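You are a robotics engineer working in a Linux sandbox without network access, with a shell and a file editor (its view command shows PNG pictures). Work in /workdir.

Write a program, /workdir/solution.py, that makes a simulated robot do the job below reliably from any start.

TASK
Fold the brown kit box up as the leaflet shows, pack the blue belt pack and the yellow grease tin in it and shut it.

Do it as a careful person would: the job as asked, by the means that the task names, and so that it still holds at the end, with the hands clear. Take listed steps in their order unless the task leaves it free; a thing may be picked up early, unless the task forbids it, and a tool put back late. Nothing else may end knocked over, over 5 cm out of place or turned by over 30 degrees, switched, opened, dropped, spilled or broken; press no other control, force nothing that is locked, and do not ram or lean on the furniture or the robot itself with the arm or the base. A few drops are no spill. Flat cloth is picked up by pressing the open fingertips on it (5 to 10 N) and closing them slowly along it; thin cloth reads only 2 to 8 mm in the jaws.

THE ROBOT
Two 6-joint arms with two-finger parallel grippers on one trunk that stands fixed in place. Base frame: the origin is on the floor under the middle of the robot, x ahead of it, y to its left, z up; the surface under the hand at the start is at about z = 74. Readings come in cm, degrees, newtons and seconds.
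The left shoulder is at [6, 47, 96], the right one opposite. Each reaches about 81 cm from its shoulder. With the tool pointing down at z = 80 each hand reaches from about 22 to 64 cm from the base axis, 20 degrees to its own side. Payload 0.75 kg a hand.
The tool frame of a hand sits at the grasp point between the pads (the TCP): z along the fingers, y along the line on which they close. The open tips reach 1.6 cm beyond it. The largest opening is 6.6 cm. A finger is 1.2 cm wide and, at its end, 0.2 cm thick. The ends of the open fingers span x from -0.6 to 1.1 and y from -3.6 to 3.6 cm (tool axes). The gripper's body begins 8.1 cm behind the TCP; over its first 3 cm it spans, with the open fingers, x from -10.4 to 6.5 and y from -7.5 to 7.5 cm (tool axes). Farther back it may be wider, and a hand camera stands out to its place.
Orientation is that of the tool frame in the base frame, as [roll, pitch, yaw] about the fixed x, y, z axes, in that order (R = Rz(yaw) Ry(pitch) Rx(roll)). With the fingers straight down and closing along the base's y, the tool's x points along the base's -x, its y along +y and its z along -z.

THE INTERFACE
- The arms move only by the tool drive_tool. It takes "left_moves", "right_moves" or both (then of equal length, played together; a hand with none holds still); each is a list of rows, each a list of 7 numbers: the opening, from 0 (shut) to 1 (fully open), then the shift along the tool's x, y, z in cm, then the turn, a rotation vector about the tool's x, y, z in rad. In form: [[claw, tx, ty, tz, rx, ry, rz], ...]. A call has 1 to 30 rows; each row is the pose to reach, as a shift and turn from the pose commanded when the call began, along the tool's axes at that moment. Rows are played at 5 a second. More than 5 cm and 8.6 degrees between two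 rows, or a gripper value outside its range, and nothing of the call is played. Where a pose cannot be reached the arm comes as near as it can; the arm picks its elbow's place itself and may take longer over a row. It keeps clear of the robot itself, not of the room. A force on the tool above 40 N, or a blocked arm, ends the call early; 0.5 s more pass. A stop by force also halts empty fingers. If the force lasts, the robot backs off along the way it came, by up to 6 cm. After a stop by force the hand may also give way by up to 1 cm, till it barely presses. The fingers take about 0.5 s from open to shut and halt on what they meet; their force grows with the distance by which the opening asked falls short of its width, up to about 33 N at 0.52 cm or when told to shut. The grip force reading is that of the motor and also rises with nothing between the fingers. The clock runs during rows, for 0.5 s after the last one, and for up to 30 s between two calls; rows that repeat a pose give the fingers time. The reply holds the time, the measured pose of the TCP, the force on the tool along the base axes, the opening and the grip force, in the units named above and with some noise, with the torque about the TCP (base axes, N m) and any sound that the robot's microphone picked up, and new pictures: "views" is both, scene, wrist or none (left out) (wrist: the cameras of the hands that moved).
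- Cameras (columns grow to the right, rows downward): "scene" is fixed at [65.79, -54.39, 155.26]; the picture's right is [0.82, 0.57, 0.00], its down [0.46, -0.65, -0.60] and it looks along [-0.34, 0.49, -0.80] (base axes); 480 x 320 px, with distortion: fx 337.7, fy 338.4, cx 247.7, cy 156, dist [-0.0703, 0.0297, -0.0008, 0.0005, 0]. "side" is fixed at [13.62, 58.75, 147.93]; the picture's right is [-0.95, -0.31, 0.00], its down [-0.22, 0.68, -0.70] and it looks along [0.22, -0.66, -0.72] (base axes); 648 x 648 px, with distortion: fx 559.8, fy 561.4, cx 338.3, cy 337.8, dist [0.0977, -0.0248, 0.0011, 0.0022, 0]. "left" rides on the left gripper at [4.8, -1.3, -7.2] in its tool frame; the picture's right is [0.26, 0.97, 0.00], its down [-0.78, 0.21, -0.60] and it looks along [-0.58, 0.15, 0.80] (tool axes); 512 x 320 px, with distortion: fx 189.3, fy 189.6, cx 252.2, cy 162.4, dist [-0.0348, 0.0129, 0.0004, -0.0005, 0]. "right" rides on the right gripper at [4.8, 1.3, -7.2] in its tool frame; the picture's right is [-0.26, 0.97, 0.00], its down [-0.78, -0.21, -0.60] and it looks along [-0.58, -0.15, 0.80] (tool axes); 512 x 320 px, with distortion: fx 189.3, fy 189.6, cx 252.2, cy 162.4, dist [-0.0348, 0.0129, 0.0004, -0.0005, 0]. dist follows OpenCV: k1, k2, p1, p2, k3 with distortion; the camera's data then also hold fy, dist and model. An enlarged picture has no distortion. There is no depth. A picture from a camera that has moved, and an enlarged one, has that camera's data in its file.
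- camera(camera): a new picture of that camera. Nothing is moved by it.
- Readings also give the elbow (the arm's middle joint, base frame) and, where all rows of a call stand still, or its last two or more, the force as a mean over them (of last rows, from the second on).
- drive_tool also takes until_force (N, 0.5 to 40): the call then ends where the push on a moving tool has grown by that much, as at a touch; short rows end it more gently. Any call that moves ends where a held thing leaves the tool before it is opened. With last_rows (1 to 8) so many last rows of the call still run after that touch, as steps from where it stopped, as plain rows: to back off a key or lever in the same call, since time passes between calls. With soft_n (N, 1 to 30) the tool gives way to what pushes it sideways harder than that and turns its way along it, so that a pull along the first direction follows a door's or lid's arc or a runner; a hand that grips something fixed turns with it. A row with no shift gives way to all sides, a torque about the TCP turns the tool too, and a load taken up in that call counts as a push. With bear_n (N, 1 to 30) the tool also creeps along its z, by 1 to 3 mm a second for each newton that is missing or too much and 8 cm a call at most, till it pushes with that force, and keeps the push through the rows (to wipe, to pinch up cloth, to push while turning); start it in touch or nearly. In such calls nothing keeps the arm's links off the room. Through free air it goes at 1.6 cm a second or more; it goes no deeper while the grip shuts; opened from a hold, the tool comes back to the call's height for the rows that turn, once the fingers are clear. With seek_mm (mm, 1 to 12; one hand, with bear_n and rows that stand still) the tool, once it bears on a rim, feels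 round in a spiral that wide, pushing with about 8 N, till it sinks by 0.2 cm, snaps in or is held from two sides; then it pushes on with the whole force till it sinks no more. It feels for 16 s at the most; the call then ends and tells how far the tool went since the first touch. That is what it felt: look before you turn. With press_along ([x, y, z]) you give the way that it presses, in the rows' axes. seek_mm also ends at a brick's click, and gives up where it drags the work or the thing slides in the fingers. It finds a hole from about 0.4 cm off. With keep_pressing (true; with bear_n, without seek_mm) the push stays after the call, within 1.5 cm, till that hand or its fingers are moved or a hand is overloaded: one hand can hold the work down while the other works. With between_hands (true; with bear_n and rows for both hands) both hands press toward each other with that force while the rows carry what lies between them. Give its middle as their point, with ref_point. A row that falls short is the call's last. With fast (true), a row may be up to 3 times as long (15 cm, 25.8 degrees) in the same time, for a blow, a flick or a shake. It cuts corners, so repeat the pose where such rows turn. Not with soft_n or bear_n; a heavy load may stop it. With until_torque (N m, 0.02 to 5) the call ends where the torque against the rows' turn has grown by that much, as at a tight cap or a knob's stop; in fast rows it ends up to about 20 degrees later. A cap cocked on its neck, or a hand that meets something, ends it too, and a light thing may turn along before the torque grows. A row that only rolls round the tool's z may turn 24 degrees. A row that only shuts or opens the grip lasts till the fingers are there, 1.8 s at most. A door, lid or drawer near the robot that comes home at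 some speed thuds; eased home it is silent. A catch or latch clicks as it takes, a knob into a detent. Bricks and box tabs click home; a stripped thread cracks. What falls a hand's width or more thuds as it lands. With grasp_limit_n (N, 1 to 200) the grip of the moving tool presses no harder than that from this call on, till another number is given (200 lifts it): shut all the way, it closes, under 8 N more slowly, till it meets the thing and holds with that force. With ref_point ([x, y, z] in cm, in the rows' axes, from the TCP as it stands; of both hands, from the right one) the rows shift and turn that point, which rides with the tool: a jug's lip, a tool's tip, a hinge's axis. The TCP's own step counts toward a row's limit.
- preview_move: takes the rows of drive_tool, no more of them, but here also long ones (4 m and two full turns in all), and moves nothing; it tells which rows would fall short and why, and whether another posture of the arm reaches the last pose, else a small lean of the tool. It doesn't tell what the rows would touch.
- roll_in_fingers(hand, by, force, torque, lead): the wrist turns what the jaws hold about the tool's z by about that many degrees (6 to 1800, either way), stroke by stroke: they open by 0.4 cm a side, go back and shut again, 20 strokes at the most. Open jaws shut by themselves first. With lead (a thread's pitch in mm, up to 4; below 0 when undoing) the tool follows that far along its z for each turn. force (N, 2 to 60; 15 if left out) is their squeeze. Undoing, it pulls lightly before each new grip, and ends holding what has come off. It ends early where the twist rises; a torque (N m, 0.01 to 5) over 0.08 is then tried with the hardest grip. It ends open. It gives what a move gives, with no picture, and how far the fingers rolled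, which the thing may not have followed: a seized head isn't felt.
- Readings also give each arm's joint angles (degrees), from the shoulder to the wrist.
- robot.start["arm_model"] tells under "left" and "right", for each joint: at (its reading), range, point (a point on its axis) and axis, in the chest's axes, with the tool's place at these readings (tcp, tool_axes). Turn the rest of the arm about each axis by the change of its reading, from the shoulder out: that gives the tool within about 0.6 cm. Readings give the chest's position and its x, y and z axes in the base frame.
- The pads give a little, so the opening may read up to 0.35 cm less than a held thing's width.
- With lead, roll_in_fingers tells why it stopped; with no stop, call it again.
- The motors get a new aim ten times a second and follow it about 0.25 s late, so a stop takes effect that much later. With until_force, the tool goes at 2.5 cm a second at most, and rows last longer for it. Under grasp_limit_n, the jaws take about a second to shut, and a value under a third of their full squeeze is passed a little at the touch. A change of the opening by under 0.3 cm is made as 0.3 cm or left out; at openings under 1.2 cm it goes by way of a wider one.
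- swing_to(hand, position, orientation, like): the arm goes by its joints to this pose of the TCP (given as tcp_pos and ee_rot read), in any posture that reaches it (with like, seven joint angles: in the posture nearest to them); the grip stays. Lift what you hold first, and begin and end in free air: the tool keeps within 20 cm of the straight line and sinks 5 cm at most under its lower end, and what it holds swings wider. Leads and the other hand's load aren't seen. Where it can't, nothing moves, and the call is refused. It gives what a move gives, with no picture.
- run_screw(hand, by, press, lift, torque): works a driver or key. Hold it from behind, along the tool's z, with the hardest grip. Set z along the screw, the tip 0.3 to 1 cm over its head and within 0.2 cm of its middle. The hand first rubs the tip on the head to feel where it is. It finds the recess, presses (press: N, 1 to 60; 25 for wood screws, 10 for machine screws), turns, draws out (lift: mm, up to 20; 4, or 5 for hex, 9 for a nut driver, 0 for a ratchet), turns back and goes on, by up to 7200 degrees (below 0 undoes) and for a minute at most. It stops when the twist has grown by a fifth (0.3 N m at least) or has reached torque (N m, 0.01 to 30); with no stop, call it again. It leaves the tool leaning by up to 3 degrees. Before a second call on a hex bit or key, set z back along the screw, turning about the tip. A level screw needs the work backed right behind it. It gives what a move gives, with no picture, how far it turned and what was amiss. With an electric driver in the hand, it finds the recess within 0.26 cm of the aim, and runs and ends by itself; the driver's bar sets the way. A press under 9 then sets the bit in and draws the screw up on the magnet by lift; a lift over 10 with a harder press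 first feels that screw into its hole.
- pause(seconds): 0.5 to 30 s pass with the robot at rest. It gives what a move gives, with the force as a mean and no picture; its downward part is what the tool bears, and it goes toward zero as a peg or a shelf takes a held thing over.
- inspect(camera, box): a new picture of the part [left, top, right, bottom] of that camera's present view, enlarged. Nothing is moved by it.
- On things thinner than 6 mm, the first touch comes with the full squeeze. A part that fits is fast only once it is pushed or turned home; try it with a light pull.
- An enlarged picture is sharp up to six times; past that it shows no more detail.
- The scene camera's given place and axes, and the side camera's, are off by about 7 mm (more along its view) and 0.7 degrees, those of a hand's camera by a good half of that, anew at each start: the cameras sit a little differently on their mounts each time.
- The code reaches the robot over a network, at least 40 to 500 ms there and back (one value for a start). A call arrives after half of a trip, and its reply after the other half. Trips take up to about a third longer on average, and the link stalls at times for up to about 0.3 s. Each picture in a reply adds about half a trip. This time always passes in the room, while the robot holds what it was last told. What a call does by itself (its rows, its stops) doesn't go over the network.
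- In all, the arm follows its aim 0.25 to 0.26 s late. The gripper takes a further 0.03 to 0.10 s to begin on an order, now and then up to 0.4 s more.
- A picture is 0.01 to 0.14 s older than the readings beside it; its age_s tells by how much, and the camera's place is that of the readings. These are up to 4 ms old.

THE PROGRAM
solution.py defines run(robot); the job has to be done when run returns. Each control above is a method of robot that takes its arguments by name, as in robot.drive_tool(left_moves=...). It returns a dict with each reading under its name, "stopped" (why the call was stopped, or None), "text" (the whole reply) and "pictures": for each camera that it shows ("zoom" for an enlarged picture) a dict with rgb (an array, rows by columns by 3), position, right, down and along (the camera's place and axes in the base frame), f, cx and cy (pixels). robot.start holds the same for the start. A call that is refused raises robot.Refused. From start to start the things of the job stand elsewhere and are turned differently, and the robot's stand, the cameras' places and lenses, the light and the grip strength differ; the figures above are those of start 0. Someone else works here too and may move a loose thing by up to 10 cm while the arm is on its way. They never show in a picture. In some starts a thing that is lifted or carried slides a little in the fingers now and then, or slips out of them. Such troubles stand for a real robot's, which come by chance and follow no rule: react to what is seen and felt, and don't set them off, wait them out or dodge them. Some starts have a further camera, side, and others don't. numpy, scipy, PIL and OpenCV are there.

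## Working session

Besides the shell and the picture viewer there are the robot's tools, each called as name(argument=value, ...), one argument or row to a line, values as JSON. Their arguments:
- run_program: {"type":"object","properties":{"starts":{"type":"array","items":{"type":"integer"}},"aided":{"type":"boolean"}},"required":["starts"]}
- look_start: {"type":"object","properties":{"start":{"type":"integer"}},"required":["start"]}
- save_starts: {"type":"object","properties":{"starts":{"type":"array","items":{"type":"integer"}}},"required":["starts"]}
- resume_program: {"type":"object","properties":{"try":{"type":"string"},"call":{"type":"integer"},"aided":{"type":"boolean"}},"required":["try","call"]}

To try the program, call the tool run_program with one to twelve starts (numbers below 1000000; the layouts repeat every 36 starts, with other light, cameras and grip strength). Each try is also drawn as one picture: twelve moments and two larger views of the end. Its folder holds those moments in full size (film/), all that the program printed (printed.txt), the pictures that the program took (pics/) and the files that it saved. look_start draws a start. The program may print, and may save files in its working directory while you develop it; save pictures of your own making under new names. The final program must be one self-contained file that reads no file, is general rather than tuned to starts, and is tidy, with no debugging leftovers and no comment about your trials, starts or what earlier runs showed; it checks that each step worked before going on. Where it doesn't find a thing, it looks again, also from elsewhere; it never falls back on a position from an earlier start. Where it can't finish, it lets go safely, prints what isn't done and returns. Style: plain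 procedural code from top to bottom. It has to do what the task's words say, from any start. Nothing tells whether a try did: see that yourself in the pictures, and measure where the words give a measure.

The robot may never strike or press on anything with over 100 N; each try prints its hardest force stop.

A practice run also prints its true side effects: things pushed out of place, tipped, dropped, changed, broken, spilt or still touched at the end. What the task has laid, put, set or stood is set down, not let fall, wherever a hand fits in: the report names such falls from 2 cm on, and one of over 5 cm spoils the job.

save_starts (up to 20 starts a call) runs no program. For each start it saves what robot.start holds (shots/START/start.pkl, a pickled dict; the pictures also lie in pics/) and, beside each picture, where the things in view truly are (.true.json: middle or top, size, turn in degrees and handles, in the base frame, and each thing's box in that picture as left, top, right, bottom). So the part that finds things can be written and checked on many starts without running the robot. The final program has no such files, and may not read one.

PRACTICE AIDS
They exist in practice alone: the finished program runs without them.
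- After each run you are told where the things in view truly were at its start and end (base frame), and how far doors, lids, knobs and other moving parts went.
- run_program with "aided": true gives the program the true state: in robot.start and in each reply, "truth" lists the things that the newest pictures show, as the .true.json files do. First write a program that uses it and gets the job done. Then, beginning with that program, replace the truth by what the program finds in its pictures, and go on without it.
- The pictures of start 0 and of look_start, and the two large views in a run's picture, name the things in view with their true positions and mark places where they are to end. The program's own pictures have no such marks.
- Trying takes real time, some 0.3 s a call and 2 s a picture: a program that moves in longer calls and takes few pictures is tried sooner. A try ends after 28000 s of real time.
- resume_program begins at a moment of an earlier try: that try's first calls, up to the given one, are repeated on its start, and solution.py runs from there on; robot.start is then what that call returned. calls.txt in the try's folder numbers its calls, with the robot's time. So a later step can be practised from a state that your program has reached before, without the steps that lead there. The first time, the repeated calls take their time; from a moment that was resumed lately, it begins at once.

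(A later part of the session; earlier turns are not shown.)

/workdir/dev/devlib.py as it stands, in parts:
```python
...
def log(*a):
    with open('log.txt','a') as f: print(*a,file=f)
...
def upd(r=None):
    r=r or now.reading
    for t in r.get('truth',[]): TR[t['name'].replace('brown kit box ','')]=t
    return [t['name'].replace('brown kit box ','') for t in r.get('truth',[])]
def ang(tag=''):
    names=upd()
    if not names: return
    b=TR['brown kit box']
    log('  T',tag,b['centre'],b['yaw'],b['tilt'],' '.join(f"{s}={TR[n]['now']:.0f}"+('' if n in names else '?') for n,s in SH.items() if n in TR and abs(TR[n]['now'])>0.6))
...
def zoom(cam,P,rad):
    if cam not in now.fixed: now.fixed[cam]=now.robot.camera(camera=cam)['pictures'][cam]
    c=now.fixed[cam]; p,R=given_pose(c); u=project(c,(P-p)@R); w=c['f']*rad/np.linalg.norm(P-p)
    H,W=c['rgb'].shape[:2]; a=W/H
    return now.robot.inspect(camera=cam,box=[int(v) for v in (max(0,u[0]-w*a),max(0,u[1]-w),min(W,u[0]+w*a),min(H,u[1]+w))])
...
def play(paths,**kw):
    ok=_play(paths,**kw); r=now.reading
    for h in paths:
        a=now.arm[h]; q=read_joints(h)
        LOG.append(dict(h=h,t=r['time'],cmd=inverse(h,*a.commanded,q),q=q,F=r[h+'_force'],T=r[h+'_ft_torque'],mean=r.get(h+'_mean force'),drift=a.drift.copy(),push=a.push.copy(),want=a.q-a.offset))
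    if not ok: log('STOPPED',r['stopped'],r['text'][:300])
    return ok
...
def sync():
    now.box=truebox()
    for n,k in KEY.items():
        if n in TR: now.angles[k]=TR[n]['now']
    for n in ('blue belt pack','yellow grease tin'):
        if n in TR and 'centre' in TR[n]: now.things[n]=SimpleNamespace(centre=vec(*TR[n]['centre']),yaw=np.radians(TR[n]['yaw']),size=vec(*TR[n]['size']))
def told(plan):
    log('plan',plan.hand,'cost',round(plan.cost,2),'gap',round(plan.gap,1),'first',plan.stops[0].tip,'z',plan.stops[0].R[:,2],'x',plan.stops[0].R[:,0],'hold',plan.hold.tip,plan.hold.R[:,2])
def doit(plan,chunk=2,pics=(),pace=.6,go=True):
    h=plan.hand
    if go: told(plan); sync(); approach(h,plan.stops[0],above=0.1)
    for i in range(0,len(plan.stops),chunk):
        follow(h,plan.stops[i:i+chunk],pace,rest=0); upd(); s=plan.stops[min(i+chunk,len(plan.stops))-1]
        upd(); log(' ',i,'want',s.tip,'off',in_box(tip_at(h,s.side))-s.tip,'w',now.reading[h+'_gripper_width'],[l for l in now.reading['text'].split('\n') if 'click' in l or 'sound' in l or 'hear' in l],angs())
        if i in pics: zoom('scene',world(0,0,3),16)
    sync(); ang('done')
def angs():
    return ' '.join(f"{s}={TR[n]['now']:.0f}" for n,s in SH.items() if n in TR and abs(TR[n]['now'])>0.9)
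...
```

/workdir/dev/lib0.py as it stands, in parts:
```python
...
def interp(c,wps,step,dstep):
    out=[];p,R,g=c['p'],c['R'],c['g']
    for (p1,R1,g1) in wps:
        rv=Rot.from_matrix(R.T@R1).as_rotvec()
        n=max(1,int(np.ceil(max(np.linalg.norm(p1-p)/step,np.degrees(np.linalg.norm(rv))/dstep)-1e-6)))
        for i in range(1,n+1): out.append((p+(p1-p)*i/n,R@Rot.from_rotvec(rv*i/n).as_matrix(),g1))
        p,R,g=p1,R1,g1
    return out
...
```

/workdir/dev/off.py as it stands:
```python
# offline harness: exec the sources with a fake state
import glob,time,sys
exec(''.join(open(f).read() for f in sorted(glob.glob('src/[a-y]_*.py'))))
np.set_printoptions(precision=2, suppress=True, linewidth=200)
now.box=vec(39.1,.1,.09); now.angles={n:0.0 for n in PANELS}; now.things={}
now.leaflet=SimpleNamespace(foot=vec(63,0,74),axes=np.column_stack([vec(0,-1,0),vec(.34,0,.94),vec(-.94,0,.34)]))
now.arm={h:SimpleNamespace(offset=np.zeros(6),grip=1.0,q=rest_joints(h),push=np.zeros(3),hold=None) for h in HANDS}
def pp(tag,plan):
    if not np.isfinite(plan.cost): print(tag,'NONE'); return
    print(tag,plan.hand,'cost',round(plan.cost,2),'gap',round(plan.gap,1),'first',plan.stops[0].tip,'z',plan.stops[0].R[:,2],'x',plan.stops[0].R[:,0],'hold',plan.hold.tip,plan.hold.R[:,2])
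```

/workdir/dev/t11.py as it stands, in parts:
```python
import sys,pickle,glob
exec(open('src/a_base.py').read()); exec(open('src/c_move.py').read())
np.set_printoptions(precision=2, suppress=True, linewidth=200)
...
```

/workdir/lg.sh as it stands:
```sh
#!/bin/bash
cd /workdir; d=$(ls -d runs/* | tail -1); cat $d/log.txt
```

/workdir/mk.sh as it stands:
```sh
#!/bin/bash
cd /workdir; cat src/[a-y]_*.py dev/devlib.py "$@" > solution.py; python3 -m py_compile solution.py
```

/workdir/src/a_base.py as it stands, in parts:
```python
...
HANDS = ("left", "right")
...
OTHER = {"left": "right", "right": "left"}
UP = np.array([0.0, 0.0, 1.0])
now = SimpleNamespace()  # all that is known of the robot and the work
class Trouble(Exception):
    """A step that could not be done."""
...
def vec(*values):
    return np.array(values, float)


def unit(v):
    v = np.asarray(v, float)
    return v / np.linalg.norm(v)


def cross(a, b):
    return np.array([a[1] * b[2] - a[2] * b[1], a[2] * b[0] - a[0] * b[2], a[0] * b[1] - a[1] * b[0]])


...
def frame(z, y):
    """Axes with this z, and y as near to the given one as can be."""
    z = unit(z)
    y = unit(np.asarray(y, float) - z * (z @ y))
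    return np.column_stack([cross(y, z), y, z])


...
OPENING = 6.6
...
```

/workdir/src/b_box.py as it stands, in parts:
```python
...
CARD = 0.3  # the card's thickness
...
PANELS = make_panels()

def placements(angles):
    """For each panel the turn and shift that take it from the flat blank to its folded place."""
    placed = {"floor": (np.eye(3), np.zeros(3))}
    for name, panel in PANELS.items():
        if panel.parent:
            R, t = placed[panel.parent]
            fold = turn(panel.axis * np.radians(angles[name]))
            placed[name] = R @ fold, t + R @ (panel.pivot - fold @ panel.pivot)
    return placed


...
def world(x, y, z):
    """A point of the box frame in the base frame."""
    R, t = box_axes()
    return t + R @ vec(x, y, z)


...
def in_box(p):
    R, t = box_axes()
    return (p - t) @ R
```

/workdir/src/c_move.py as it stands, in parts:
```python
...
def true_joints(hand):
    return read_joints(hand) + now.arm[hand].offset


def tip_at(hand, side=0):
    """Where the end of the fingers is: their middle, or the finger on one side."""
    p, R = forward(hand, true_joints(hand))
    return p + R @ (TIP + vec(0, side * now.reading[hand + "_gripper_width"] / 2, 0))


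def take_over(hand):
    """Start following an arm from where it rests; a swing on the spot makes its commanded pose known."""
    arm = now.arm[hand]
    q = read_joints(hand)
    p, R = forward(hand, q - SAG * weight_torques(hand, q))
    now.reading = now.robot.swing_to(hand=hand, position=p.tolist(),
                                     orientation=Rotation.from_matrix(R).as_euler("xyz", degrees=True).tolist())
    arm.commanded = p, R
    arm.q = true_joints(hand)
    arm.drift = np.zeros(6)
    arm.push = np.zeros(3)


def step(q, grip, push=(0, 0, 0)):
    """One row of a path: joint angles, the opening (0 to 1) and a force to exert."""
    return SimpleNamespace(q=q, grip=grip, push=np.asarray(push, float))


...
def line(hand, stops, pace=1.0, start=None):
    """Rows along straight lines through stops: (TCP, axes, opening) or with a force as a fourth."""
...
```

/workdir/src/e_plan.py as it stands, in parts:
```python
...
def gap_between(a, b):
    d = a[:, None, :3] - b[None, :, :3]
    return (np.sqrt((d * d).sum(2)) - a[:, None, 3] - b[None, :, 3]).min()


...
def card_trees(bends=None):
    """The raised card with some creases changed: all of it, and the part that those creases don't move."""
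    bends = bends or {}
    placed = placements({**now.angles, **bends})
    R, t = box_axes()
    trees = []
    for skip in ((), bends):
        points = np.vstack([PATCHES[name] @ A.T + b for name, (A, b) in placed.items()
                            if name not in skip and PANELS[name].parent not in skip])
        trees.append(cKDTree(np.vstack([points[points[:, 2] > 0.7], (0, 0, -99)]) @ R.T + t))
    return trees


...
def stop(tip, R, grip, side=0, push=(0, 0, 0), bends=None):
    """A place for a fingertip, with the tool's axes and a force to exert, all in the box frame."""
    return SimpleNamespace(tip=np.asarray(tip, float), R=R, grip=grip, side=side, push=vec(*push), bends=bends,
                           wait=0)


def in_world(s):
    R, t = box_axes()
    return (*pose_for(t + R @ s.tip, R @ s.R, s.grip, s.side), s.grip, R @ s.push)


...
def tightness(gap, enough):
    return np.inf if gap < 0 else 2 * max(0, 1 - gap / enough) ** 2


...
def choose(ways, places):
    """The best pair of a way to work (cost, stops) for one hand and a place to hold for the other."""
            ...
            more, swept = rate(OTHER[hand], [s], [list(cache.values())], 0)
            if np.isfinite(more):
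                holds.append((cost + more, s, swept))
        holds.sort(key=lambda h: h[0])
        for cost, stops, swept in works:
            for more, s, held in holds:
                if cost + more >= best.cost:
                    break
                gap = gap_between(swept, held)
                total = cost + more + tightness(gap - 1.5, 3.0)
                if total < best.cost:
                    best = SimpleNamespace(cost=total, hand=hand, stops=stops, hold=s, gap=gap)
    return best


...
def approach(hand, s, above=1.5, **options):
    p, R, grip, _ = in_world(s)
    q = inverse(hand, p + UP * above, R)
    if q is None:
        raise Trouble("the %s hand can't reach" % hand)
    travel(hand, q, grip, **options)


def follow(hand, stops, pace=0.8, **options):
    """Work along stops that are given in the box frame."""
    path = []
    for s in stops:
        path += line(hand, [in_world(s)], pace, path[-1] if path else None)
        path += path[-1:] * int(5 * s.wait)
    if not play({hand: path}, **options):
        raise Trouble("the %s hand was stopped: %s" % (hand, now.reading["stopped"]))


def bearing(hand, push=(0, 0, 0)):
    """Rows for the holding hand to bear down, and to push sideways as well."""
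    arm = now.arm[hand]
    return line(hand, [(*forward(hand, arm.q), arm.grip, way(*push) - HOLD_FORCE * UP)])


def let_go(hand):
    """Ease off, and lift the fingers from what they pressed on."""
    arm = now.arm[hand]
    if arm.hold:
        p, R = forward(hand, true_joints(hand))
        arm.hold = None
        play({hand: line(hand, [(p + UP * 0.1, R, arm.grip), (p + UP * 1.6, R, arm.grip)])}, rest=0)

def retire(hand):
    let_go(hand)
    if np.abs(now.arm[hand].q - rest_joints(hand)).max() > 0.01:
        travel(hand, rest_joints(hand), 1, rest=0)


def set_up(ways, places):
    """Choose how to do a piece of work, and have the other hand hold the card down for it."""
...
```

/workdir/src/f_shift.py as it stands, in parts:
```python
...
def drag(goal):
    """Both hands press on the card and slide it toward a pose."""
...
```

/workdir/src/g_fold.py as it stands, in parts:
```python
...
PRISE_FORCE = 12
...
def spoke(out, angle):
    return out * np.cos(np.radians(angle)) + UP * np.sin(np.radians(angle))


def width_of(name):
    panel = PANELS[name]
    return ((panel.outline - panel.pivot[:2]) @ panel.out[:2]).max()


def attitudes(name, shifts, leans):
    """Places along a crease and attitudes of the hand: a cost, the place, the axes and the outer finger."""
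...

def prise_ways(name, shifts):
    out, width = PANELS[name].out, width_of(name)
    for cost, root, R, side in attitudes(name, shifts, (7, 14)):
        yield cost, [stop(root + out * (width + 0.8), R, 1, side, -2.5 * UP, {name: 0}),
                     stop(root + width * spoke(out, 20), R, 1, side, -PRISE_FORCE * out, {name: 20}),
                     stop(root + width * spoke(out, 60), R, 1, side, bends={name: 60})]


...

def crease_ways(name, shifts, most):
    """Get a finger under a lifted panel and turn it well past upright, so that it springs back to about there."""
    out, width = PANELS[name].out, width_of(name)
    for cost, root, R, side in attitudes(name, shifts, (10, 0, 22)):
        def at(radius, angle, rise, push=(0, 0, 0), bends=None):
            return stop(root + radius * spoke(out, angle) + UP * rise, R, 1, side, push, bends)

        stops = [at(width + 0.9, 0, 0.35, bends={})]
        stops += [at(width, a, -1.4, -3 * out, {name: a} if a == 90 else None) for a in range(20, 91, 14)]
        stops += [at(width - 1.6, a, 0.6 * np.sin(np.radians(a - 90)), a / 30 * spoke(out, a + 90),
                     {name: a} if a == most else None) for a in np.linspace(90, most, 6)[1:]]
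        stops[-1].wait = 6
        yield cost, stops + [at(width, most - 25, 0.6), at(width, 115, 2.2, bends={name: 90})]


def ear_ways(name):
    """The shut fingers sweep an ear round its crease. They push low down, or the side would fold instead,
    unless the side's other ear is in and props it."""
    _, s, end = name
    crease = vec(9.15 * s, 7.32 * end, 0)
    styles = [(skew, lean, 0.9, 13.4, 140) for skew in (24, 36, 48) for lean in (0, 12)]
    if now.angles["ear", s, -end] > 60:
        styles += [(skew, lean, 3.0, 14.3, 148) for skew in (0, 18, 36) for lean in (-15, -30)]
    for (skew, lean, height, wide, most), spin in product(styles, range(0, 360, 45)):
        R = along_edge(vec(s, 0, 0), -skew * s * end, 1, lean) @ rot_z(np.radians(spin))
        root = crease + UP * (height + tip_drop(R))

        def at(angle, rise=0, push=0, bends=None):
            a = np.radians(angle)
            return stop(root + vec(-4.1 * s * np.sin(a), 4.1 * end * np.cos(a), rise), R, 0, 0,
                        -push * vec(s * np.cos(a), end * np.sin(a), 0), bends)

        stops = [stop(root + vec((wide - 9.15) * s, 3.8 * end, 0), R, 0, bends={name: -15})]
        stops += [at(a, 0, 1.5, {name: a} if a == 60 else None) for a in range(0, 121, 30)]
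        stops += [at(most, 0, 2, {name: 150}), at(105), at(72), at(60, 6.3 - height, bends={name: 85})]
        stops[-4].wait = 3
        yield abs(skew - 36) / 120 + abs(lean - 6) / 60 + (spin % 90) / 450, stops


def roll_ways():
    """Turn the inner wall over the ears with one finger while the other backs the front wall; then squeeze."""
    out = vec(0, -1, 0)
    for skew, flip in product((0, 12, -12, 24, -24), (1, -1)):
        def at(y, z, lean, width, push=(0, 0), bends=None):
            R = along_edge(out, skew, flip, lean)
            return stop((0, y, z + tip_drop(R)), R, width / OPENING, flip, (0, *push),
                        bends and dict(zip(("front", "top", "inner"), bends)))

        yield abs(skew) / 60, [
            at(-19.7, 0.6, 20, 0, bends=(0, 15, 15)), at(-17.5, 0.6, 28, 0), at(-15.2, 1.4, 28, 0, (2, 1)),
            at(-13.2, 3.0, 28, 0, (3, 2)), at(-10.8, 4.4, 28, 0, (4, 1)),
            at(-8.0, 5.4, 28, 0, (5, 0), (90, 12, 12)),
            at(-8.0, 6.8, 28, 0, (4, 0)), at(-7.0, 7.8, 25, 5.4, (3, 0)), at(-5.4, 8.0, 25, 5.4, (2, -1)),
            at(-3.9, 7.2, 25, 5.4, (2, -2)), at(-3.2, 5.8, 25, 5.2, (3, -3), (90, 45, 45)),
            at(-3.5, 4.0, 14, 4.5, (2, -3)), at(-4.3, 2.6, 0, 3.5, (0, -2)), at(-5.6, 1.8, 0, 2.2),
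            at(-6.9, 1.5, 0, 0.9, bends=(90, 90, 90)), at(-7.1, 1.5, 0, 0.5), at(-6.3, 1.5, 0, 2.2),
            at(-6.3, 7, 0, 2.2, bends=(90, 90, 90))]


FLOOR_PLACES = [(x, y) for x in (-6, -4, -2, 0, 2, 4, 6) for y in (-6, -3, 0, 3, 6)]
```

```bash
cd /workdir; python3 - <<'E'
import re
p='src/e_plan.py'; s=open(p).read()
a=s.index('def follow('); b=s.index('def bearing(')
s=s[:a]+'''def follow(hand, stops, pace=0.8, **options):
    """Work along stops that are given in the box frame; where it is to wait, push till the finger is there."""
    def go(path, **more):
        if not play({hand: path}, **more):
            raise Trouble("the %s hand was stopped: %s" % (hand, now.reading["stopped"]))

    path = []
    for s in stops:
        path += line(hand, [in_world(s)], pace, path[-1] if path else None)
        if s.wait:
            go(path)
            last, path = path[-1], []
            way_on = unit(last.push)
            for _ in range(s.wait):
                short = (world(*s.tip) - tip_at(hand, s.side)) @ way_on
                last = step(last.q, last.grip, last.push + np.clip(3 * short, -2, 3) * way_on)
                go([last], rest=2)
                upd(); log('    wait',round(short,2),round(np.linalg.norm(last.push),1),angs())
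    if path:
        go(path, **options)


'''+s[b:]
open(p,'w').write(s)
p='src/g_fold.py'; s=open(p).read()
s=s.replace("stops[-1].wait = 6","stops[-1].wait = 4")
a=s.index('def ear_ways('); b=s.index('def roll_ways(')
s=s[:a]+'''def ear_ways(name, most=150):
    """Take an ear between the pads and turn it round its crease, well past square. With the jaws eased
    for the last part, the hand may lean."""
    _, s, end = name
    for lean, side in product((0, 14), (1, -1)):
        def at(angle, width, rise=0, push=0, bends=None):
            a = np.radians(angle)
            along, across = vec(-s * np.sin(a), end * np.cos(a), 0), vec(-s * np.cos(a), -end * np.sin(a), 0)
            tilt = np.radians(lean * np.clip((angle - 100) / 40, 0, 1))
            R = frame(np.sin(tilt) * across - np.cos(tilt) * UP, -side * across)
            tip = vec(9.15 * s, 7.32 * end, 2.9 + rise) + 4.5 * along
            if angle > 100 and lean:
                return stop(tip - across * CARD / 2, R, 1.1 / OPENING, side, push * across, bends)
            return stop(tip, R, width / OPENING, 0, push * across, bends)

        first = now.angles[name]
        stops = [at(first, 4, 3.5, bends={}), at(first, 4, bends={name: first}), at(first, 0), at(first, 0)]
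        stops += [at(a, 0, 0, 1.5, {name: a} if a in (50, 100) else None) for a in (0, 25, 50, 75, 100, 125)
                  if a > first]
        stops += [at(most, 0, 0, 2, {name: most, ("side", s): 90}), at(120, 0), at(90, 0), at(90, 2),
                  at(90, 2, 3.5, bends={name: 90})]
        stops[-5].wait = 3
        yield lean / 40, stops


'''+s[b:]
open(p,'w').write(s)
E
cat > dev/t14.py <<'E'
exec(open('dev/off.py').read())
for n in (('side',1),('side',-1)): now.angles[n]=95
for box in ((40,2,0),(38,0,0),(36,0,0),(38,3,0),(38,8,.3),(40,10,.78)):
    now.box=vec(*box)
    for e in (-1,1):
        for s in (1,-1):
            now.angles['ear',s,e]=-25
    for e in (-1,1):
        for s in (1,-1):
            t=time.time(); pl=choose(list(ear_ways(('ear',s,e))),[(x,y,0) for x,y in FLOOR_PLACES]); pp((box,s,e,round(time.time()-t,1)),pl)
            now.angles['ear',s,e]=90
E
python3 dev/t14.py
```

```text
((40, 2, 0), 1, -1, 0.9) right cost 1.61 gap 4.2 first [ 11.05 -11.4    6.4 ] z [-0. -0. -1.] x [ 0.42 -0.91  0.  ] hold [-4.    6.    0.38] [-0.04 -0.34 -0.94]
((40, 2, 0), -1, -1, 0.0) NONE
((40, 2, 0), 1, 1, 0.9) left cost 1.25 gap 4.4 first [11.05 11.4   6.4 ] z [-0.  0. -1.] x [0.42 0.91 0.  ] hold [ 0.   -6.    0.42] [-0.06  0.53 -0.85]
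((40, 2, 0), -1, 1, 0.0) NONE
((38, 0, 0), 1, -1, 0.9) right cost 1.15 gap 4.4 first [ 11.05 -11.4    6.4 ] z [-0. -0. -1.] x [ 0.42 -0.91  0.  ] hold [-4.    6.    0.55] [-0.06 -0.34 -0.94]
((38, 0, 0), -1, -1, 0.0) NONE
((38, 0, 0), 1, 1, 0.9) left cost 1.29 gap 4.2 first [11.05 11.4   6.4 ] z [-0.  0. -1.] x [0.42 0.91 0.  ] hold [ 0.   -6.    0.42] [-0.06  0.53 -0.85]
((38, 0, 0), -1, 1, 0.0) NONE
((36, 0, 0), 1, -1, 0.9) right cost 1.02 gap 4.4 first [ 11.05 -11.4    6.4 ] z [-0. -0. -1.] x [ 0.42 -0.91  0.  ] hold [-4.    6.    0.55] [-0.07 -0.33 -0.94]
((36, 0, 0), -1, -1, 0.0) NONE
((36, 0, 0), 1, 1, 1.0) left cost 1.15 gap 4.2 first [11.05 11.4   6.4 ] z [-0.  0. -1.] x [0.42 0.91 0.  ] hold [ 0.   -6.    0.42] [-0.08  0.52 -0.85]
((36, 0, 0), -1, 1, 0.0) NONE
((38, 3, 0), 1, -1, 0.9) right cost 1.58 gap 4.8 first [ 11.05 -11.4    6.4 ] z [-0. -0. -1.] x [ 0.42 -0.91  0.  ] hold [4.   6.   0.59] [-0.01 -0.53 -0.85]
((38, 3, 0), -1, -1, 0.0) NONE
((38, 3, 0), 1, 1, 0.9) left cost 0.9 gap 4.4 first [11.05 11.4   6.4 ] z [-0.  0. -1.] x [0.42 0.91 0.  ] hold [ 0.   -6.    0.42] [-0.08  0.52 -0.85]
((38, 3, 0), -1, 1, 0.0) NONE
((38, 8, 0.3), 1, -1, 0.0) NONE
((38, 8, 0.3), -1, -1, 0.9) right cost 1.02 gap 5.1 first [-11.05 -11.4    6.4 ] z [ 0. -0. -1.] x [0.42 0.91 0.  ] hold [4.   6.   0.65] [-0.19 -0.67 -0.72]
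((38, 8, 0.3), 1, 1, 0.7) left cost 0.82 gap 4.6 first [11.05 11.4   6.4 ] z [-0.  0. -1.] x [0.42 0.91 0.  ] hold [ 0.   -6.    0.42] [ 0.06  0.53 -0.85]
((38, 8, 0.3), -1, 1, 0.7) left cost 1.77 gap 4.0 first [-11.05  11.4    6.4 ] z [ 0.  0. -1.] x [-0.42  0.91  0.  ] hold [ 0.   -6.    0.42] [ 0.06  0.53 -0.85]
((40, 10, 0.78), 1, -1, 0.0) NONE
((40, 10, 0.78), -1, -1, 0.0) NONE
((40, 10, 0.78), 1, 1, 0.5) left cost 1.79 gap 5.0 first [11.05 11.4   6.4 ] z [-0.  0. -1.] x [0.42 0.91 0.  ] hold [-2.   -3.    0.49] [ 0.45  0.28 -0.85]
((40, 10, 0.78), -1, 1, 0.5) left cost 2.18 gap 4.9 first [-11.05  11.4    6.4 ] z [ 0.  0. -1.] x [-0.42  0.91  0.  ] hold [ 0.   -6.    0.48] [ 0.4   0.56 -0.72]
```

```bash
cd /workdir; python3 - <<'E'
p='src/g_fold.py'; s=open(p).read()
a=s.index('def ear_ways('); b=s.index('def roll_ways(')
s=s[:a]+'''def ear_ways(name, most=150):
    """Take an ear between the pads and turn it round its crease. Past square the jaws are eased to a fork,
    so that the hand needn't turn all the way and may lean."""
    _, s, end = name

    def radial(angle):
        return vec(-s * np.sin(np.radians(angle)), end * np.cos(np.radians(angle)), 0)

    for lean, side in product((0, 14), (1, -1)):
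        def at(angle, width, rise=0, push=0, bends=None):
            heading = np.clip(angle, 10, 125)
            across = radial(heading + 90)
            tilt = np.radians(lean * np.clip((angle - 100) / 40, 0, 1))
            R = frame(np.sin(tilt) * across - np.cos(tilt) * UP, -side * across)
            tip = vec(9.15 * s, 7.32 * end, 2.9 + rise) + 3.9 * radial(angle) + 0.6 * radial(heading)
            if angle > 100:
                return stop(tip - across * CARD / 2, R, width / OPENING, side, push * radial(angle + 90), bends)
            return stop(tip, R, width / OPENING, 0, push * across, bends)

        first = now.angles[name]
        stops = [at(first, 4, 3.5, bends={}), at(first, 4, bends={name: first}), at(max(first, 10), 0)]
        stops += [at(a, 0, 0, 1.5, {name: a} if a in (50, 100) else None) for a in (25, 50, 75, 100) if a > first]
        stops += [at(115, 1.4, 0, 1.5), at(132, 1.4, 0, 2), at(most, 1.4, 0, 2.5, {name: most, ("side", s): 90}),
                  at(120, 1.4), at(90, 2), at(90, 2, 3.5, bends={name: 90})]
        stops[-4].wait = 3
        yield lean / 40, stops


'''+s[b:]
open(p,'w').write(s)
E
python3 dev/t14.py
```

```text
((40, 2, 0), 1, -1, 1.0) right cost 1.52 gap 5.1 first [ 10.69 -11.45   6.4 ] z [-0.  0. -1.] x [-0.17 -0.98  0.  ] hold [-4.    6.    0.38] [-0.04 -0.34 -0.94]
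((40, 2, 0), -1, -1, 1.0) right cost 0.61 gap 5.3 first [-10.69 -11.45   6.4 ] z [ 0.  0. -1.] x [-0.17  0.98  0.  ] hold [2.   6.   0.65] [-0.03 -0.69 -0.72]
((40, 2, 0), 1, 1, 0.9) left cost 1.19 gap 5.2 first [10.69 11.45  6.4 ] z [-0. -0. -1.] x [-0.17  0.98  0.  ] hold [ 0.   -6.    0.42] [-0.06  0.53 -0.85]
((40, 2, 0), -1, 1, 0.9) left cost 0.68 gap 4.9 first [-10.69  11.45   6.4 ] z [ 0. -0. -1.] x [-0.17 -0.98  0.  ] hold [ 0.   -6.    0.65] [-0.08  0.69 -0.72]
((38, 0, 0), 1, -1, 0.9) right cost 1.04 gap 4.6 first [ 10.69 -11.45   6.4 ] z [-0.  0. -1.] x [-0.17 -0.98  0.  ] hold [-4.    6.    0.38] [-0.06 -0.34 -0.94]
((38, 0, 0), -1, -1, 1.0) right cost 0.52 gap 5.4 first [-10.69 -11.45   6.4 ] z [ 0.  0. -1.] x [-0.17  0.98  0.  ] hold [2.   6.   0.65] [-0.06 -0.69 -0.72]
((38, 0, 0), 1, 1, 0.9) left cost 1.21 gap 5.2 first [10.69 11.45  6.4 ] z [-0. -0. -1.] x [-0.17  0.98  0.  ] hold [ 0.   -6.    0.42] [-0.06  0.53 -0.85]
((38, 0, 0), -1, 1, 1.0) left cost 0.64 gap 4.9 first [-10.69  11.45   6.4 ] z [ 0. -0. -1.] x [-0.17 -0.98  0.  ] hold [ 0.   -6.    0.65] [-0.08  0.69 -0.72]
((36, 0, 0), 1, -1, 1.0) right cost 0.93 gap 4.3 first [ 10.69 -11.45   6.4 ] z [-0.  0. -1.] x [-0.17 -0.98  0.  ] hold [-4.    6.    0.38] [-0.07 -0.33 -0.94]
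((36, 0, 0), -1, -1, 1.0) right cost 0.46 gap 5.0 first [-10.69 -11.45   6.4 ] z [ 0.  0. -1.] x [ 0.17 -0.98  0.  ] hold [4.   6.   0.38] [-0.03 -0.34 -0.94]
((36, 0, 0), 1, 1, 1.0) left cost 1.08 gap 5.1 first [10.69 11.45  6.4 ] z [-0. -0. -1.] x [-0.17  0.98  0.  ] hold [ 0.   -6.    0.42] [-0.08  0.52 -0.85]
((36, 0, 0), -1, 1, 1.0) left cost 0.63 gap 4.1 first [-10.69  11.45   6.4 ] z [ 0. -0. -1.] x [0.17 0.98 0.  ] hold [ 0.   -6.    0.51] [-0.05  0.34 -0.94]
((38, 3, 0), 1, -1, 1.0) right cost 1.49 gap 4.9 first [ 10.69 -11.45   6.4 ] z [-0.  0. -1.] x [-0.17 -0.98  0.  ] hold [-4.    6.    0.38] [-0.05 -0.34 -0.94]
((38, 3, 0), -1, -1, 1.0) right cost 0.48 gap 5.1 first [-10.69 -11.45   6.4 ] z [ 0.  0. -1.] x [ 0.17 -0.98  0.  ] hold [4.   6.   0.38] [-0.01 -0.34 -0.94]
((38, 3, 0), 1, 1, 0.9) left cost 0.91 gap 5.1 first [10.69 11.45  6.4 ] z [-0. -0. -1.] x [-0.17  0.98  0.  ] hold [ 0.   -6.    0.42] [-0.08  0.52 -0.85]
((38, 3, 0), -1, 1, 0.9) left cost 0.7 gap 4.8 first [-10.69  11.45   6.4 ] z [ 0. -0. -1.] x [-0.17 -0.98  0.  ] hold [ 0.   -6.    0.65] [-0.11  0.69 -0.72]
((38, 8, 0.3), 1, -1, 0.0) NONE
((38, 8, 0.3), -1, -1, 0.9) right cost 1.03 gap 5.9 first [-10.69 -11.45   6.4 ] z [ 0.  0. -1.] x [-0.17  0.98  0.  ] hold [4.   6.   0.65] [-0.19 -0.67 -0.72]
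((38, 8, 0.3), 1, 1, 0.7) left cost 0.84 gap 4.0 first [10.69 11.45  6.4 ] z [-0. -0. -1.] x [-0.17  0.98  0.  ] hold [ 0.   -6.    0.42] [ 0.06  0.53 -0.85]
((38, 8, 0.3), -1, 1, 0.7) left cost 0.83 gap 5.1 first [-10.69  11.45   6.4 ] z [ 0. -0. -1.] x [0.17 0.98 0.  ] hold [ 0.   -6.    0.42] [ 0.06  0.53 -0.85]
((40, 10, 0.78), 1, -1, 0.0) NONE
((40, 10, 0.78), -1, -1, 0.0) NONE
((40, 10, 0.78), 1, 1, 0.5) left cost 1.86 gap 3.8 first [10.69 11.45  6.4 ] z [-0. -0. -1.] x [-0.17  0.98  0.  ] hold [-2.   -3.    0.49] [ 0.45  0.28 -0.85]
((40, 10, 0.78), -1, 1, 0.6) left cost 2.16 gap 6.0 first [-10.69  11.45   6.4 ] z [ 0. -0. -1.] x [0.17 0.98 0.  ] hold [ 0.   -6.    0.48] [ 0.4   0.56 -0.72]
```

```bash
cd /workdir; python3 - <<'E'
p='src/g_fold.py'; s=open(p).read()
a=s.index('def prise_ways('); b=s.index('def crease_ways(')
s=s[:a]+'''def prise_ways(name, shifts, run_up=0.8):
    out, width = PANELS[name].out, width_of(name)
    for cost, root, R, side in attitudes(name, shifts, (7, 14)):
        yield cost, [stop(root + out * (width + run_up) + 0.3 * UP, R, 1, side, bends={}),
                     stop(root + out * (width + 0.8), R, 1, side, -2.5 * UP),
                     stop(root + out * width, R, 1, side, -6 * out - 2 * UP),
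                     stop(root + width * spoke(out, 20), R, 1, side, -PRISE_FORCE * out, {name: 20}),
                     stop(root + width * spoke(out, 60), R, 1, side, bends={name: 60})]


def prise_once(hand, name, stops, top):
    """Press a fingertip against a flat panel's cut edge and lift it by friction; tell how high it got."""
    out, width, R, side = PANELS[name].out, width_of(name), stops[0].R, stops[0].side
    holder = OTHER[hand]
    approach(hand, stops[0], 1.2)
    follow(hand, stops[:3], 0.5)
    root = in_box(tip_at(hand, side)) - width * out
    reached = 0
    for angles in ([0], [4, 8, 12, 16], range(21, 37, 5), range(42, top + 1, 6)):
        arc = [stop(root + width * spoke(out, a), R, 1, side,
                    -PRISE_FORCE * np.interp(a, (45, 75), (1, 0.3)) * spoke(out, 0.9 * a)
                    + (min(a / 4, 3.5) - (a == 0)) * spoke(out, a + 90)) for a in angles]
        counter = 0.5 * PRISE_FORCE * out * np.cos(np.radians(angles[-1]))
        if not play({hand: line(hand, [in_world(s) for s in arc], 0.6), holder: bearing(holder, counter)}, rest=0):
            raise Trouble("a hand was stopped: " + now.reading["stopped"])
        here = in_box(tip_at(hand, side))
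        along, high = (here - root) @ out, (here - root)[2]
        upd(); log('   prise',angles[-1],here-root,round(np.hypot(along,high)-width,2),angs())
        if np.hypot(along, high) < width - 1:
            break
        reached = np.degrees(np.arctan2(high, along))
    clear = stops[0].tip + 0.2 * out + UP * (high + 0.3)
    back = [in_world(stop(p, R, 1, side)) for p in (here + 0.3 * (clear - here), clear)]
    play({hand: line(hand, back), holder: bearing(holder)}, rest=0)
    return reached


def prise(name, ways, places, top=48):
    plan = set_up(ways, places); told(plan); sync()
    for _ in range(6):
        if prise_once(plan.hand, name, plan.stops, top) > 0.7 * top:
            sync(); ang('prised')
            return
        sync()
    raise Trouble("a panel can't be lifted")


'''+s[b:]
s=s.replace('''            at(-19.7, 0.6, 20, 0, bends=(0, 15, 15)), at(-17.5, 0.6, 28, 0), at(-15.2, 1.4, 28, 0, (2, 1)),
            at(-13.2, 3.0, 28, 0, (3, 2)), at(-10.8, 4.4, 28, 0, (4, 1)),
''','''            at(-15.5, 1.0, 28, 0, bends=(30, 30, 30)), at(-12.5, 1.2, 28, 0), at(-10.8, 2.6, 28, 0, (3, 1)),
            at(-9.0, 3.8, 28, 0, (4, 1)),
''')
s=s.replace("FLOOR_PLACES = [(x, y) for x in (-6, -4, -2, 0, 2, 4, 6) for y in (-6, -3, 0, 3, 6)]","FLOOR_PLACES = [(x, y, 0) for x in (-6, -4, -2, 0, 2, 4, 6) for y in (-6, -3, 0, 3, 6)]")
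open(p,'w').write(s)
p='src/e_plan.py'; s=open(p).read()
s=s.replace('''                gap = gap_between(swept, held)
                total = cost + more + tightness(gap - 1.5, 3.0)
''','''                twist = max(abs(cross(w.tip - s.tip, w.push)[2]) for w in stops) / 50
                if cost + more + twist >= best.cost:
                    continue
                gap = gap_between(swept, held)
                total = cost + more + twist + tightness(gap - 1.5, 3.0)
''')
open(p,'w').write(s)
E
cat > dev/e20.py <<'E'
def exp():
    drag(vec(40.5,1,0)); sync(); log(now.box)
    for s in (1,-1):
        n=('side',s)
        prise(n,prise_ways(n,(0,-3,3)),FLOOR_PLACES)
        doit(set_up(crease_ways(n,(0,-3,3,-5,5),163),FLOOR_PLACES),chunk=20)
    for k in HANDS: retire(k)
    log('MARK',now.reading['time'])
    for e in (-1,1):
      for s in (1,-1):
        doit(set_up(ear_ways(('ear',s,e)),FLOOR_PLACES),chunk=3 if e<0 else 20)
    for k in HANDS: retire(k)
    log('MARK',now.reading['time'])
    prise('inner',prise_ways('inner',(0,-2,2)),FLOOR_PLACES,top=72)
    doit(set_up(crease_ways('inner',(0,),120),FLOOR_PLACES),chunk=20)
    log('MARK',now.reading['time'])
    prise('front',prise_ways('front',(0,),4.5),FLOOR_PLACES,top=72)
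    log('MARK',now.reading['time'])
    doit(set_up(roll_ways(),FLOOR_PLACES),chunk=1,pics=(4,8,11))
    for k in HANDS: retire(k)
    zoom('scene',world(0,0,3),16)
E
./mk.sh dev/e20.py
```

```text
(no output)
```

run_program(
  starts=[25],
  aided=true,
)

```text
start 25: the program crashed; ended at 339 s after 129 calls; force stops 0; side effects: kit box is still touched; picture: runs/030_start25/film.png
truly, at the start (base frame, cm): brown kit box middle [39.1, 0.1, 74.1], turned 5.0 degrees; blue belt pack middle [40.2, -23.3, 75.0], turned -13.0 degrees; brown kit box inside top [39.1, 0.2, 74.3], turned 5.0 degrees; yellow grease tin middle [42.7, -32.7, 75.0], turned 32.0 degrees; brown kit box back wall middle [38.2, 10.3, 74.1], turned to -0.0 degrees (shut 90.0, open 0.0); brown kit box left side middle [27.4, -1.0, 74.1], turned to 0.0 degrees (shut 90.0, open 0.0); brown kit box left back ear middle [26.4, 9.2, 74.1], turned to 0.0 degrees (shut 90.0, open 0.0); brown kit box front wall middle [40.1, -10.2, 74.1], turned to -0.0 degrees (shut 90.0, open 0.0); brown kit box lid middle [37.3, 20.1, 74.1], turned to 0.0 degrees (shut 90.0, open 0.0); brown kit box right side middle [50.9, 1.2, 74.1], turned to 0.0 degrees (shut 90.0, open 0.0); brown kit box right back ear middle [49.9, 11.4, 74.1], turned to 0.0 degrees (shut 90.0, open 0.0); brown kit box left front ear middle [28.3, -11.2, 74.1], turned to -0.0 degrees (shut 90.0, open 0.0); brown kit box left lid wing middle [26.5, 19.4, 74.1], turned to 0.0 degrees (shut 90.0, open 0.0); brown kit box wall top middle [40.4, -13.2, 74.1], turned to -0.0 degrees (shut 90.0, open 0.0); brown kit box inner wall middle [40.6, -16.1, 74.1], turned to -0.0 degrees (shut 90.0, open 0.0); brown kit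 box right lid wing middle [47.9, 21.4, 74.1], turned to 0.0 degrees (shut 90.0, open 0.0)
truly, at the end (base frame, cm): brown kit box middle [40.3, 1.3, 74.1], turned 3.0 degrees; blue belt pack middle [40.2, -23.3, 75.0], turned -13.0 degrees; brown kit box inside top [40.3, 1.4, 74.3], turned 3.0 degrees; yellow grease tin middle [42.7, -32.7, 75.0], turned 32.0 degrees; brown kit box back wall middle [39.7, 11.6, 74.2], turned to 0.2 degrees (shut 90.0, open 0.0); brown kit box right back ear middle [46.7, 9.3, 77.3], turned to 84.6 degrees (shut 90.0, open 0.0); brown kit box left back ear middle [33.3, 8.5, 77.1], turned to 84.0 degrees (shut 90.0, open 0.0); brown kit box right front ear middle [47.7, -6.2, 77.3], turned to 79.3 degrees (shut 90.0, open 0.0); brown kit box inner wall middle [41.2, -13.7, 76.8], turned to 2.8 degrees (shut 90.0, open 0.0); brown kit box left front ear middle [34.2, -6.7, 77.2], turned to 84.2 degrees (shut 90.0, open 0.0); brown kit box front wall middle [40.9, -9.0, 74.2], turned to 0.0 degrees (shut 90.0, open 0.0); brown kit box wall top middle [41.1, -11.9, 74.4], turned to 50.4 degrees (shut 90.0, open 0.0); brown kit box right side middle [50.0, 1.9, 76.8], turned to 77.9 degrees (shut 90.0, open 0.0); brown kit box left side middle [30.8, 0.7, 76.8], turned to 82.7 degrees (shut 90.0, open 0.0); brown kit box lid middle [39.1, 21.4, 74.2], turned to -0.2 degrees (shut 90.0, open 0.0); brown kit box right lid wing middle [49.8, 22.3, 74.2], turned to 0.1 degrees (shut 90.0, open 0.0)
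truly, parts that move: brown kit box back wall turns from 90 (shut) to 0 (open) degrees: -0 at the start, -0.4 to 0.4 on the way, 0.2 at the end; brown kit box left side turns from 90 (shut) to 0 (open) degrees: 0 at the start, 0 to 152.8 on the way, 82.7 at the end; brown kit box left back ear turns from 90 (shut) to 0 (open) degrees: 0 at the start, -50.2 to 150.8 on the way, 84 at the end; brown kit box front wall turns from 90 (shut) to 0 (open) degrees: -0 at the start, -0 to 6.9 on the way, 0 at the end; brown kit box lid turns from 90 (shut) to 0 (open) degrees: 0 at the start, -0.3 to 0 on the way, -0.2 at the end; brown kit box right side turns from 90 (shut) to 0 (open) degrees: 0 at the start, 0 to 148.5 on the way, 77.9 at the end; brown kit box right back ear turns from 90 (shut) to 0 (open) degrees: 0 at the start, -33.4 to 149.1 on the way, 84.6 at the end; brown kit box left front ear turns from 90 (shut) to 0 (open) degrees: -0 at the start, -50.3 to 149.1 on the way, 84.2 at the end
Traceback (most recent call last):
  File "solution.py", line 966, in run
    try: exp()
         ~~~^^
  File "solution.py", line 991, in exp
    prise('front',prise_ways('front',(0,),4.5),FLOOR_PLACES,top=72)
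    ~~~~~^^^^^^^^^^^^^^^^^^^^^^^^^^^^^^^^^^^^^^^^^^^^^^^^^^^^^^^^^^
  File "solution.py", line 815, in prise
    plan = set_up(ways, places); told(plan); sync()
  File "solution.py", line 672, in set_up
    raise Trouble("there is no room for both hands")
<run_path>.Trouble: there is no room for both hands
```

```bash
cd /workdir; ./lg.sh | cut -c1-190
```

```text
[39.1   0.1   0.09]
drag 0.8986638184789204 [ 5.   21.    0.43] [  0.   -16.     0.43]
[40.3   0.7   0.02]
plan left cost 1.9 gap 4.5 first [15.3   3.    0.81] z [-0.08 -0.74 -0.66] x [-0.09  0.67 -0.74] hold [-6.    3.    0.55] [ 0.17  0.3  -0.94]
   prise 0 [5.29 0.03 0.09] -0.06 
   prise 16 [5.1  0.15 1.41] -0.06 RS=15
   prise 36 [4.33 0.42 2.93] -0.12 RS=34
   prise 48 [3.59 0.45 3.87] -0.07 RS=46
  T prised [40.2, 0.9, 74.1] 2.0 0 RS=19
plan left cost 2.24 gap 4.3 first [15.4   3.    0.86] z [-0.12 -0.74 -0.66] x [-0.13  0.67 -0.73] hold [-6.    0.    0.46] [ 0.27  0.21 -0.94]
    wait 1.13 8.4 RS=143 RF=-17 RB=-17
    wait 0.94 11.3 RS=145 RF=-23 RB=-23
    wait 0.84 13.8 RS=147 RF=-28 RB=-28
    wait 0.66 15.7 RS=148 RF=-33 RB=-33
  0 want [6.89 3.   7.56] off [-0.21 -0.02  0.01] w 6.56 [] RS=85 RF=-14 RB=-14
  T done [40.1, 1.2, 74.1] 3.0 0 RS=85 RF=-14 RB=-14
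plan right cost 0.81 gap 4.4 first [-15.3    0.     0.48] z [ 0.12  0.21 -0.97] x [ 0.03 -0.98 -0.21] hold [4.   0.   0.42] [-0.07 -0.52 -0.85]
   prise 0 [-5.33  0.11  0.02] -0.02 RS=85 RF=-14 RB=-14
   prise 16 [-5.23  0.14  1.24] 0.02 LS=14 RS=85 RF=-14 RB=-14
   prise 36 [-4.45  0.15  3.01] 0.02 LS=34 RS=85 RF=-14 RB=-14
   prise 48 [-0.88 -1.29  3.75] -1.5 LS=10 RS=85 RF=-14 RB=-14
  T prised [40.1, 1.1, 74.1] 3.0 0 LS=10 RS=85 RF=-14 RB=-14
plan right cost 1.14 gap 4.0 first [-15.4    0.     0.53] z [ 0.17  0.21 -0.96] x [ 0.04 -0.98 -0.2 ] hold [4.   6.   0.42] [-0.04 -0.53 -0.85]
    wait 0.76 7.7 LS=146 RS=85 LF=-27 RF=-14 LB=-27 RB=-14
    wait 0.56 9.4 LS=148 RS=85 LF=-32 RF=-14 LB=-32 RB=-14
    wait 0.44 10.7 LS=150 RS=85 LF=-39 RF=-14 LB=-39 RB=-14
    wait 0.34 11.7 LS=153 RS=85 LF=-50 RF=-14 LB=-50 RB=-14
  0 want [-6.89  0.    7.23] off [ 0.14  0.07 -0.11] w 6.56 [] LS=86 RS=85 LF=-23 RF=-14 LB=-23 RB=-14
  T done [40.3, 1.2, 74.1] 3.0 0 LS=86 RS=85 LF=-23 RF=-14 LB=-23 RB=-14
MARK 149.5
plan right cost 2.04 gap 4.4 first [ 10.   -11.69   6.4 ] z [-0.  0. -1.] x [-0.17 -0.98  0.  ] hold [4.   6.   0.42] [-0.03 -0.53 -0.85]
  0 want [  8.37 -11.75   2.9 ] off [ 0.12 -0.09 -0.31] w 0.19 [] LS=86 RS=91 LF=-23 RF=11 LB=-23 RB=-14
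  3 want [ 4.8  -8.48  2.9 ] off [-0.2   0.12 -0.18] w 0.19 [] LS=86 RS=90 LF=-23 RF=75 LB=-23 RB=-14
  6 want [ 5.67 -4.49  2.9 ] off [-0.04  0.15  0.01] w 1.44 [] LS=86 RS=81 LF=-23 RF=125 LB=-23 RB=-14
    wait -0.32 1.5 LS=86 RS=73 LF=-23 RF=142 LB=-23 RB=-14
    wait -0.49 0.1 LS=86 RS=73 LF=-23 RF=142 LB=-23 RB=-14
    wait -0.43 1.2 LS=86 RS=73 LF=-23 RF=139 LB=-23 RB=-14
  9 want [ 4.65 -7.32  2.9 ] off [0.11 0.16 0.09] w 2.02 [] LS=86 RS=73 LF=-23 RF=81 LB=-23 RB=-14
  12 want [ 4.65 -7.32  6.4 ] off [ 0.   -0.11 -0.04] w 2.02 [] LS=86 RS=73 LF=-23 RF=80 LB=-23 RB=-14
  T done [40.4, 1.1, 74.1] 3.0 0 LS=86 RS=73 LF=-23 RF=80 LB=-23 RB=-14
plan right cost 0.88 gap 7.0 first [-10.57 -11.5    6.4 ] z [ 0.  0. -1.] x [ 0.17 -0.98  0.  ] hold [4.   6.   0.42] [-0.03 -0.53 -0.85]
  0 want [ -8.37 -11.75   2.9 ] off [-0.04  0.27  0.04] w 0.19 [] LS=89 RS=73 LF=11 RF=80 LB=-23 RB=-14
  3 want [-4.8  -8.48  2.9 ] off [-0.29  0.18  0.07] w 0.19 [] LS=89 RS=73 LF=76 RF=80 LB=-23 RB=-14
  6 want [-5.67 -4.49  2.9 ] off [-0.16  0.21  0.05] w 1.44 [] LS=87 RS=73 LF=134 RF=80 LB=-23 RB=-14
    wait -0.28 1.6 LS=81 RS=73 LF=149 RF=80 LB=-23 RB=-14
    wait -0.3 0.8 LS=81 RS=73 LF=149 RF=80 LB=-23 RB=-14
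    wait -0.3 0.1 LS=81 RS=73 LF=147 RF=80 LB=-23 RB=-14
  9 want [-4.65 -7.32  2.9 ] off [-0.07  0.   -0.01] w 2.05 [] LS=81 RS=73 LF=84 RF=80 LB=-23 RB=-14
  12 want [-4.65 -7.32  6.4 ] off [ 0.   -0.04 -0.02] w 2.05 [] LS=81 RS=73 LF=84 RF=80 LB=-23 RB=-14
  T done [40.3, 1.0, 74.1] 3.0 0 LS=81 RS=73 LF=84 RF=80 LB=-23 RB=-14
plan left cost 1.68 gap 5.2 first [ 9.96 11.7   6.4 ] z [-0. -0. -1.] x [-0.17  0.98  0.  ] hold [ 0.   -6.    0.42] [-0.03  0.53 -0.85]
    wait -0.35 1.5 LS=81 RS=78 LF=84 RF=80 LB=-23 RB=149
    wait -0.41 0.2 LS=81 RS=78 LF=84 RF=80 LB=-23 RB=149
    wait -0.46 1.1 LS=81 RS=78 LF=84 RF=80 LB=-23 RB=149
  0 want [4.65 7.32 6.4 ] off [0.05 0.09 0.01] w 1.98 [] LS=81 RS=78 LF=84 RF=80 LB=-23 RB=85
  T done [40.4, 1.1, 74.1] 3.0 0 LS=81 RS=78 LF=84 RF=80 LB=-23 RB=85
plan left cost 0.48 gap 5.2 first [-10.56  11.5    6.4 ] z [ 0. -0. -1.] x [0.17 0.98 0.  ] hold [ 0.   -6.    0.42] [-0.03  0.53 -0.85]
    wait -0.44 1.2 LS=83 RS=78 LF=84 RF=79 LB=151 RB=85
    wait -0.44 0.1 LS=83 RS=78 LF=84 RF=79 LB=149 RB=85
    wait -0.31 1.1 LS=83 RS=78 LF=84 RF=79 LB=145 RB=85
  0 want [-4.65  7.32  6.4 ] off [-0.06  0.03 -0.01] w 2.02 [] LS=83 RS=78 LF=84 RF=79 LB=84 RB=85
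  T done [40.3, 1.2, 74.1] 3.0 0 LS=83 RS=78 LF=84 RF=79 LB=84 RB=85
MARK 290.9
plan right cost 0.4 gap 4.5 first [  0.   -19.65   0.48] z [-0.21  0.12 -0.97] x [-0.98 -0.03  0.21] hold [0.   6.   0.43] [ 0.08 -0.11 -0.99]
   prise 0 [ 0.01 -5.2  -0.02] -0.01 LS=83 RS=78 LF=84 RF=79 LB=84 RB=85
   prise 16 [ 0.04 -5.09  1.44] 0.08 LS=83 RS=78 LF=84 RF=79 LB=84 RB=85 FW=4 WT=4 IW=4
   prise 36 [ 0.08 -4.64  2.8 ] 0.21 LS=83 RS=78 LF=84 RF=79 LB=84 RB=85 FW=4 WT=12 IW=11
   prise 72 [ 0.14 -1.88  4.83] -0.02 LS=83 RS=78 LF=84 RF=79 LB=84 RB=85 FW=6 WT=45 IW=16
  T prised [40.3, 1.3, 74.1] 3.0 0 LS=83 RS=78 LF=84 RF=79 LB=84 RB=85 WT=18 IW=3
plan right cost 0.64 gap 5.4 first [  0.   -19.75   0.41] z [ 0.    0.17 -0.98] x [-1.  0.  0.] hold [0.   6.   0.38] [-0.05 -0.34 -0.94]
    wait 0.58 5.7 LS=83 RS=78 LF=84 RF=79 LB=84 RB=85 FW=6 WT=86 IW=12
    wait 0.33 6.7 LS=83 RS=78 LF=84 RF=79 LB=84 RB=85 FW=7 WT=90 IW=12
    wait 0.24 7.4 LS=83 RS=78 LF=84 RF=79 LB=84 RB=85 FW=7 WT=93 IW=12
    wait 0.09 7.7 LS=83 RS=78 LF=84 RF=79 LB=84 RB=85 FW=7 WT=93 IW=12
  0 want [  0.   -11.44   6.98] off [0.11 0.01 0.12] w 6.59 [] LS=83 RS=78 LF=84 RF=79 LB=84 RB=85 WT=51 IW=3
  T done [40.3, 1.3, 74.1] 3.0 0 LS=83 RS=78 LF=84 RF=79 LB=84 RB=85 WT=51 IW=3
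MARK 338.9
```

```bash
cd /workdir; python3 - <<'E'
p='src/e_plan.py'; s=open(p).read()
s=s.replace("if name not in skip and PANELS[name].parent not in skip])","if not set(chain(name)) & set(skip)])")
open(p,'w').write(s)
p='src/b_box.py'; s=open(p).read()
s=s.replace('''def placements(angles):''','''def chain(name):
    """A panel and all that it hangs on."""
    return [name] + chain(PANELS[name].parent) if name else []


def placements(angles):''')
open(p,'w').write(s)
p='src/c_move.py'; s=open(p).read()
s=s.replace("    arm.q = true_joints(hand)\n    arm.drift","    arm.q = true_joints(hand)\n    arm.grip = min(1.0, now.reading[hand + \"_gripper_width\"] / (OPENING - 0.05))\n    arm.drift")
open(p,'w').write(s)
p='src/g_fold.py'; s=open(p).read()
s=s.replace('''                  at(120, 1.4), at(90, 2), at(90, 2, 3.5, bends={name: 90})]
        stops[-4].wait = 3''','''                  at(120, 1.4), at(92, 1.4), at(92, 0), at(92, 0, -0.6), at(90, 2, -0.6), at(90, 2, 3.5, bends={name: 90})]
        stops[-7].wait = 3''')
open(p,'w').write(s)
E
cat > dev/e21.py <<'E'
INIT={'left side':83,'right side':78,'left front ear':84,'right front ear':79,'left back ear':84,'right back ear':85,'wall top':51,'inner wall':3}
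def exp():
    prise('front',prise_ways('front',(0,),5),FLOOR_PLACES,top=72)
    log('MARK',now.reading['time'])
    doit(set_up(roll_ways(),FLOOR_PLACES),chunk=1,pics=(4,8,11))
    for k in HANDS: retire(k)
    zoom('scene',world(0,0,3),16)
E
./mk.sh dev/e21.py; tail -3 runs/030_start25/calls.txt | cut -c1-200
```

```text
127 335.3 s drive_tool
128 336.5 s drive_tool
129 338.9 s drive_tool
```

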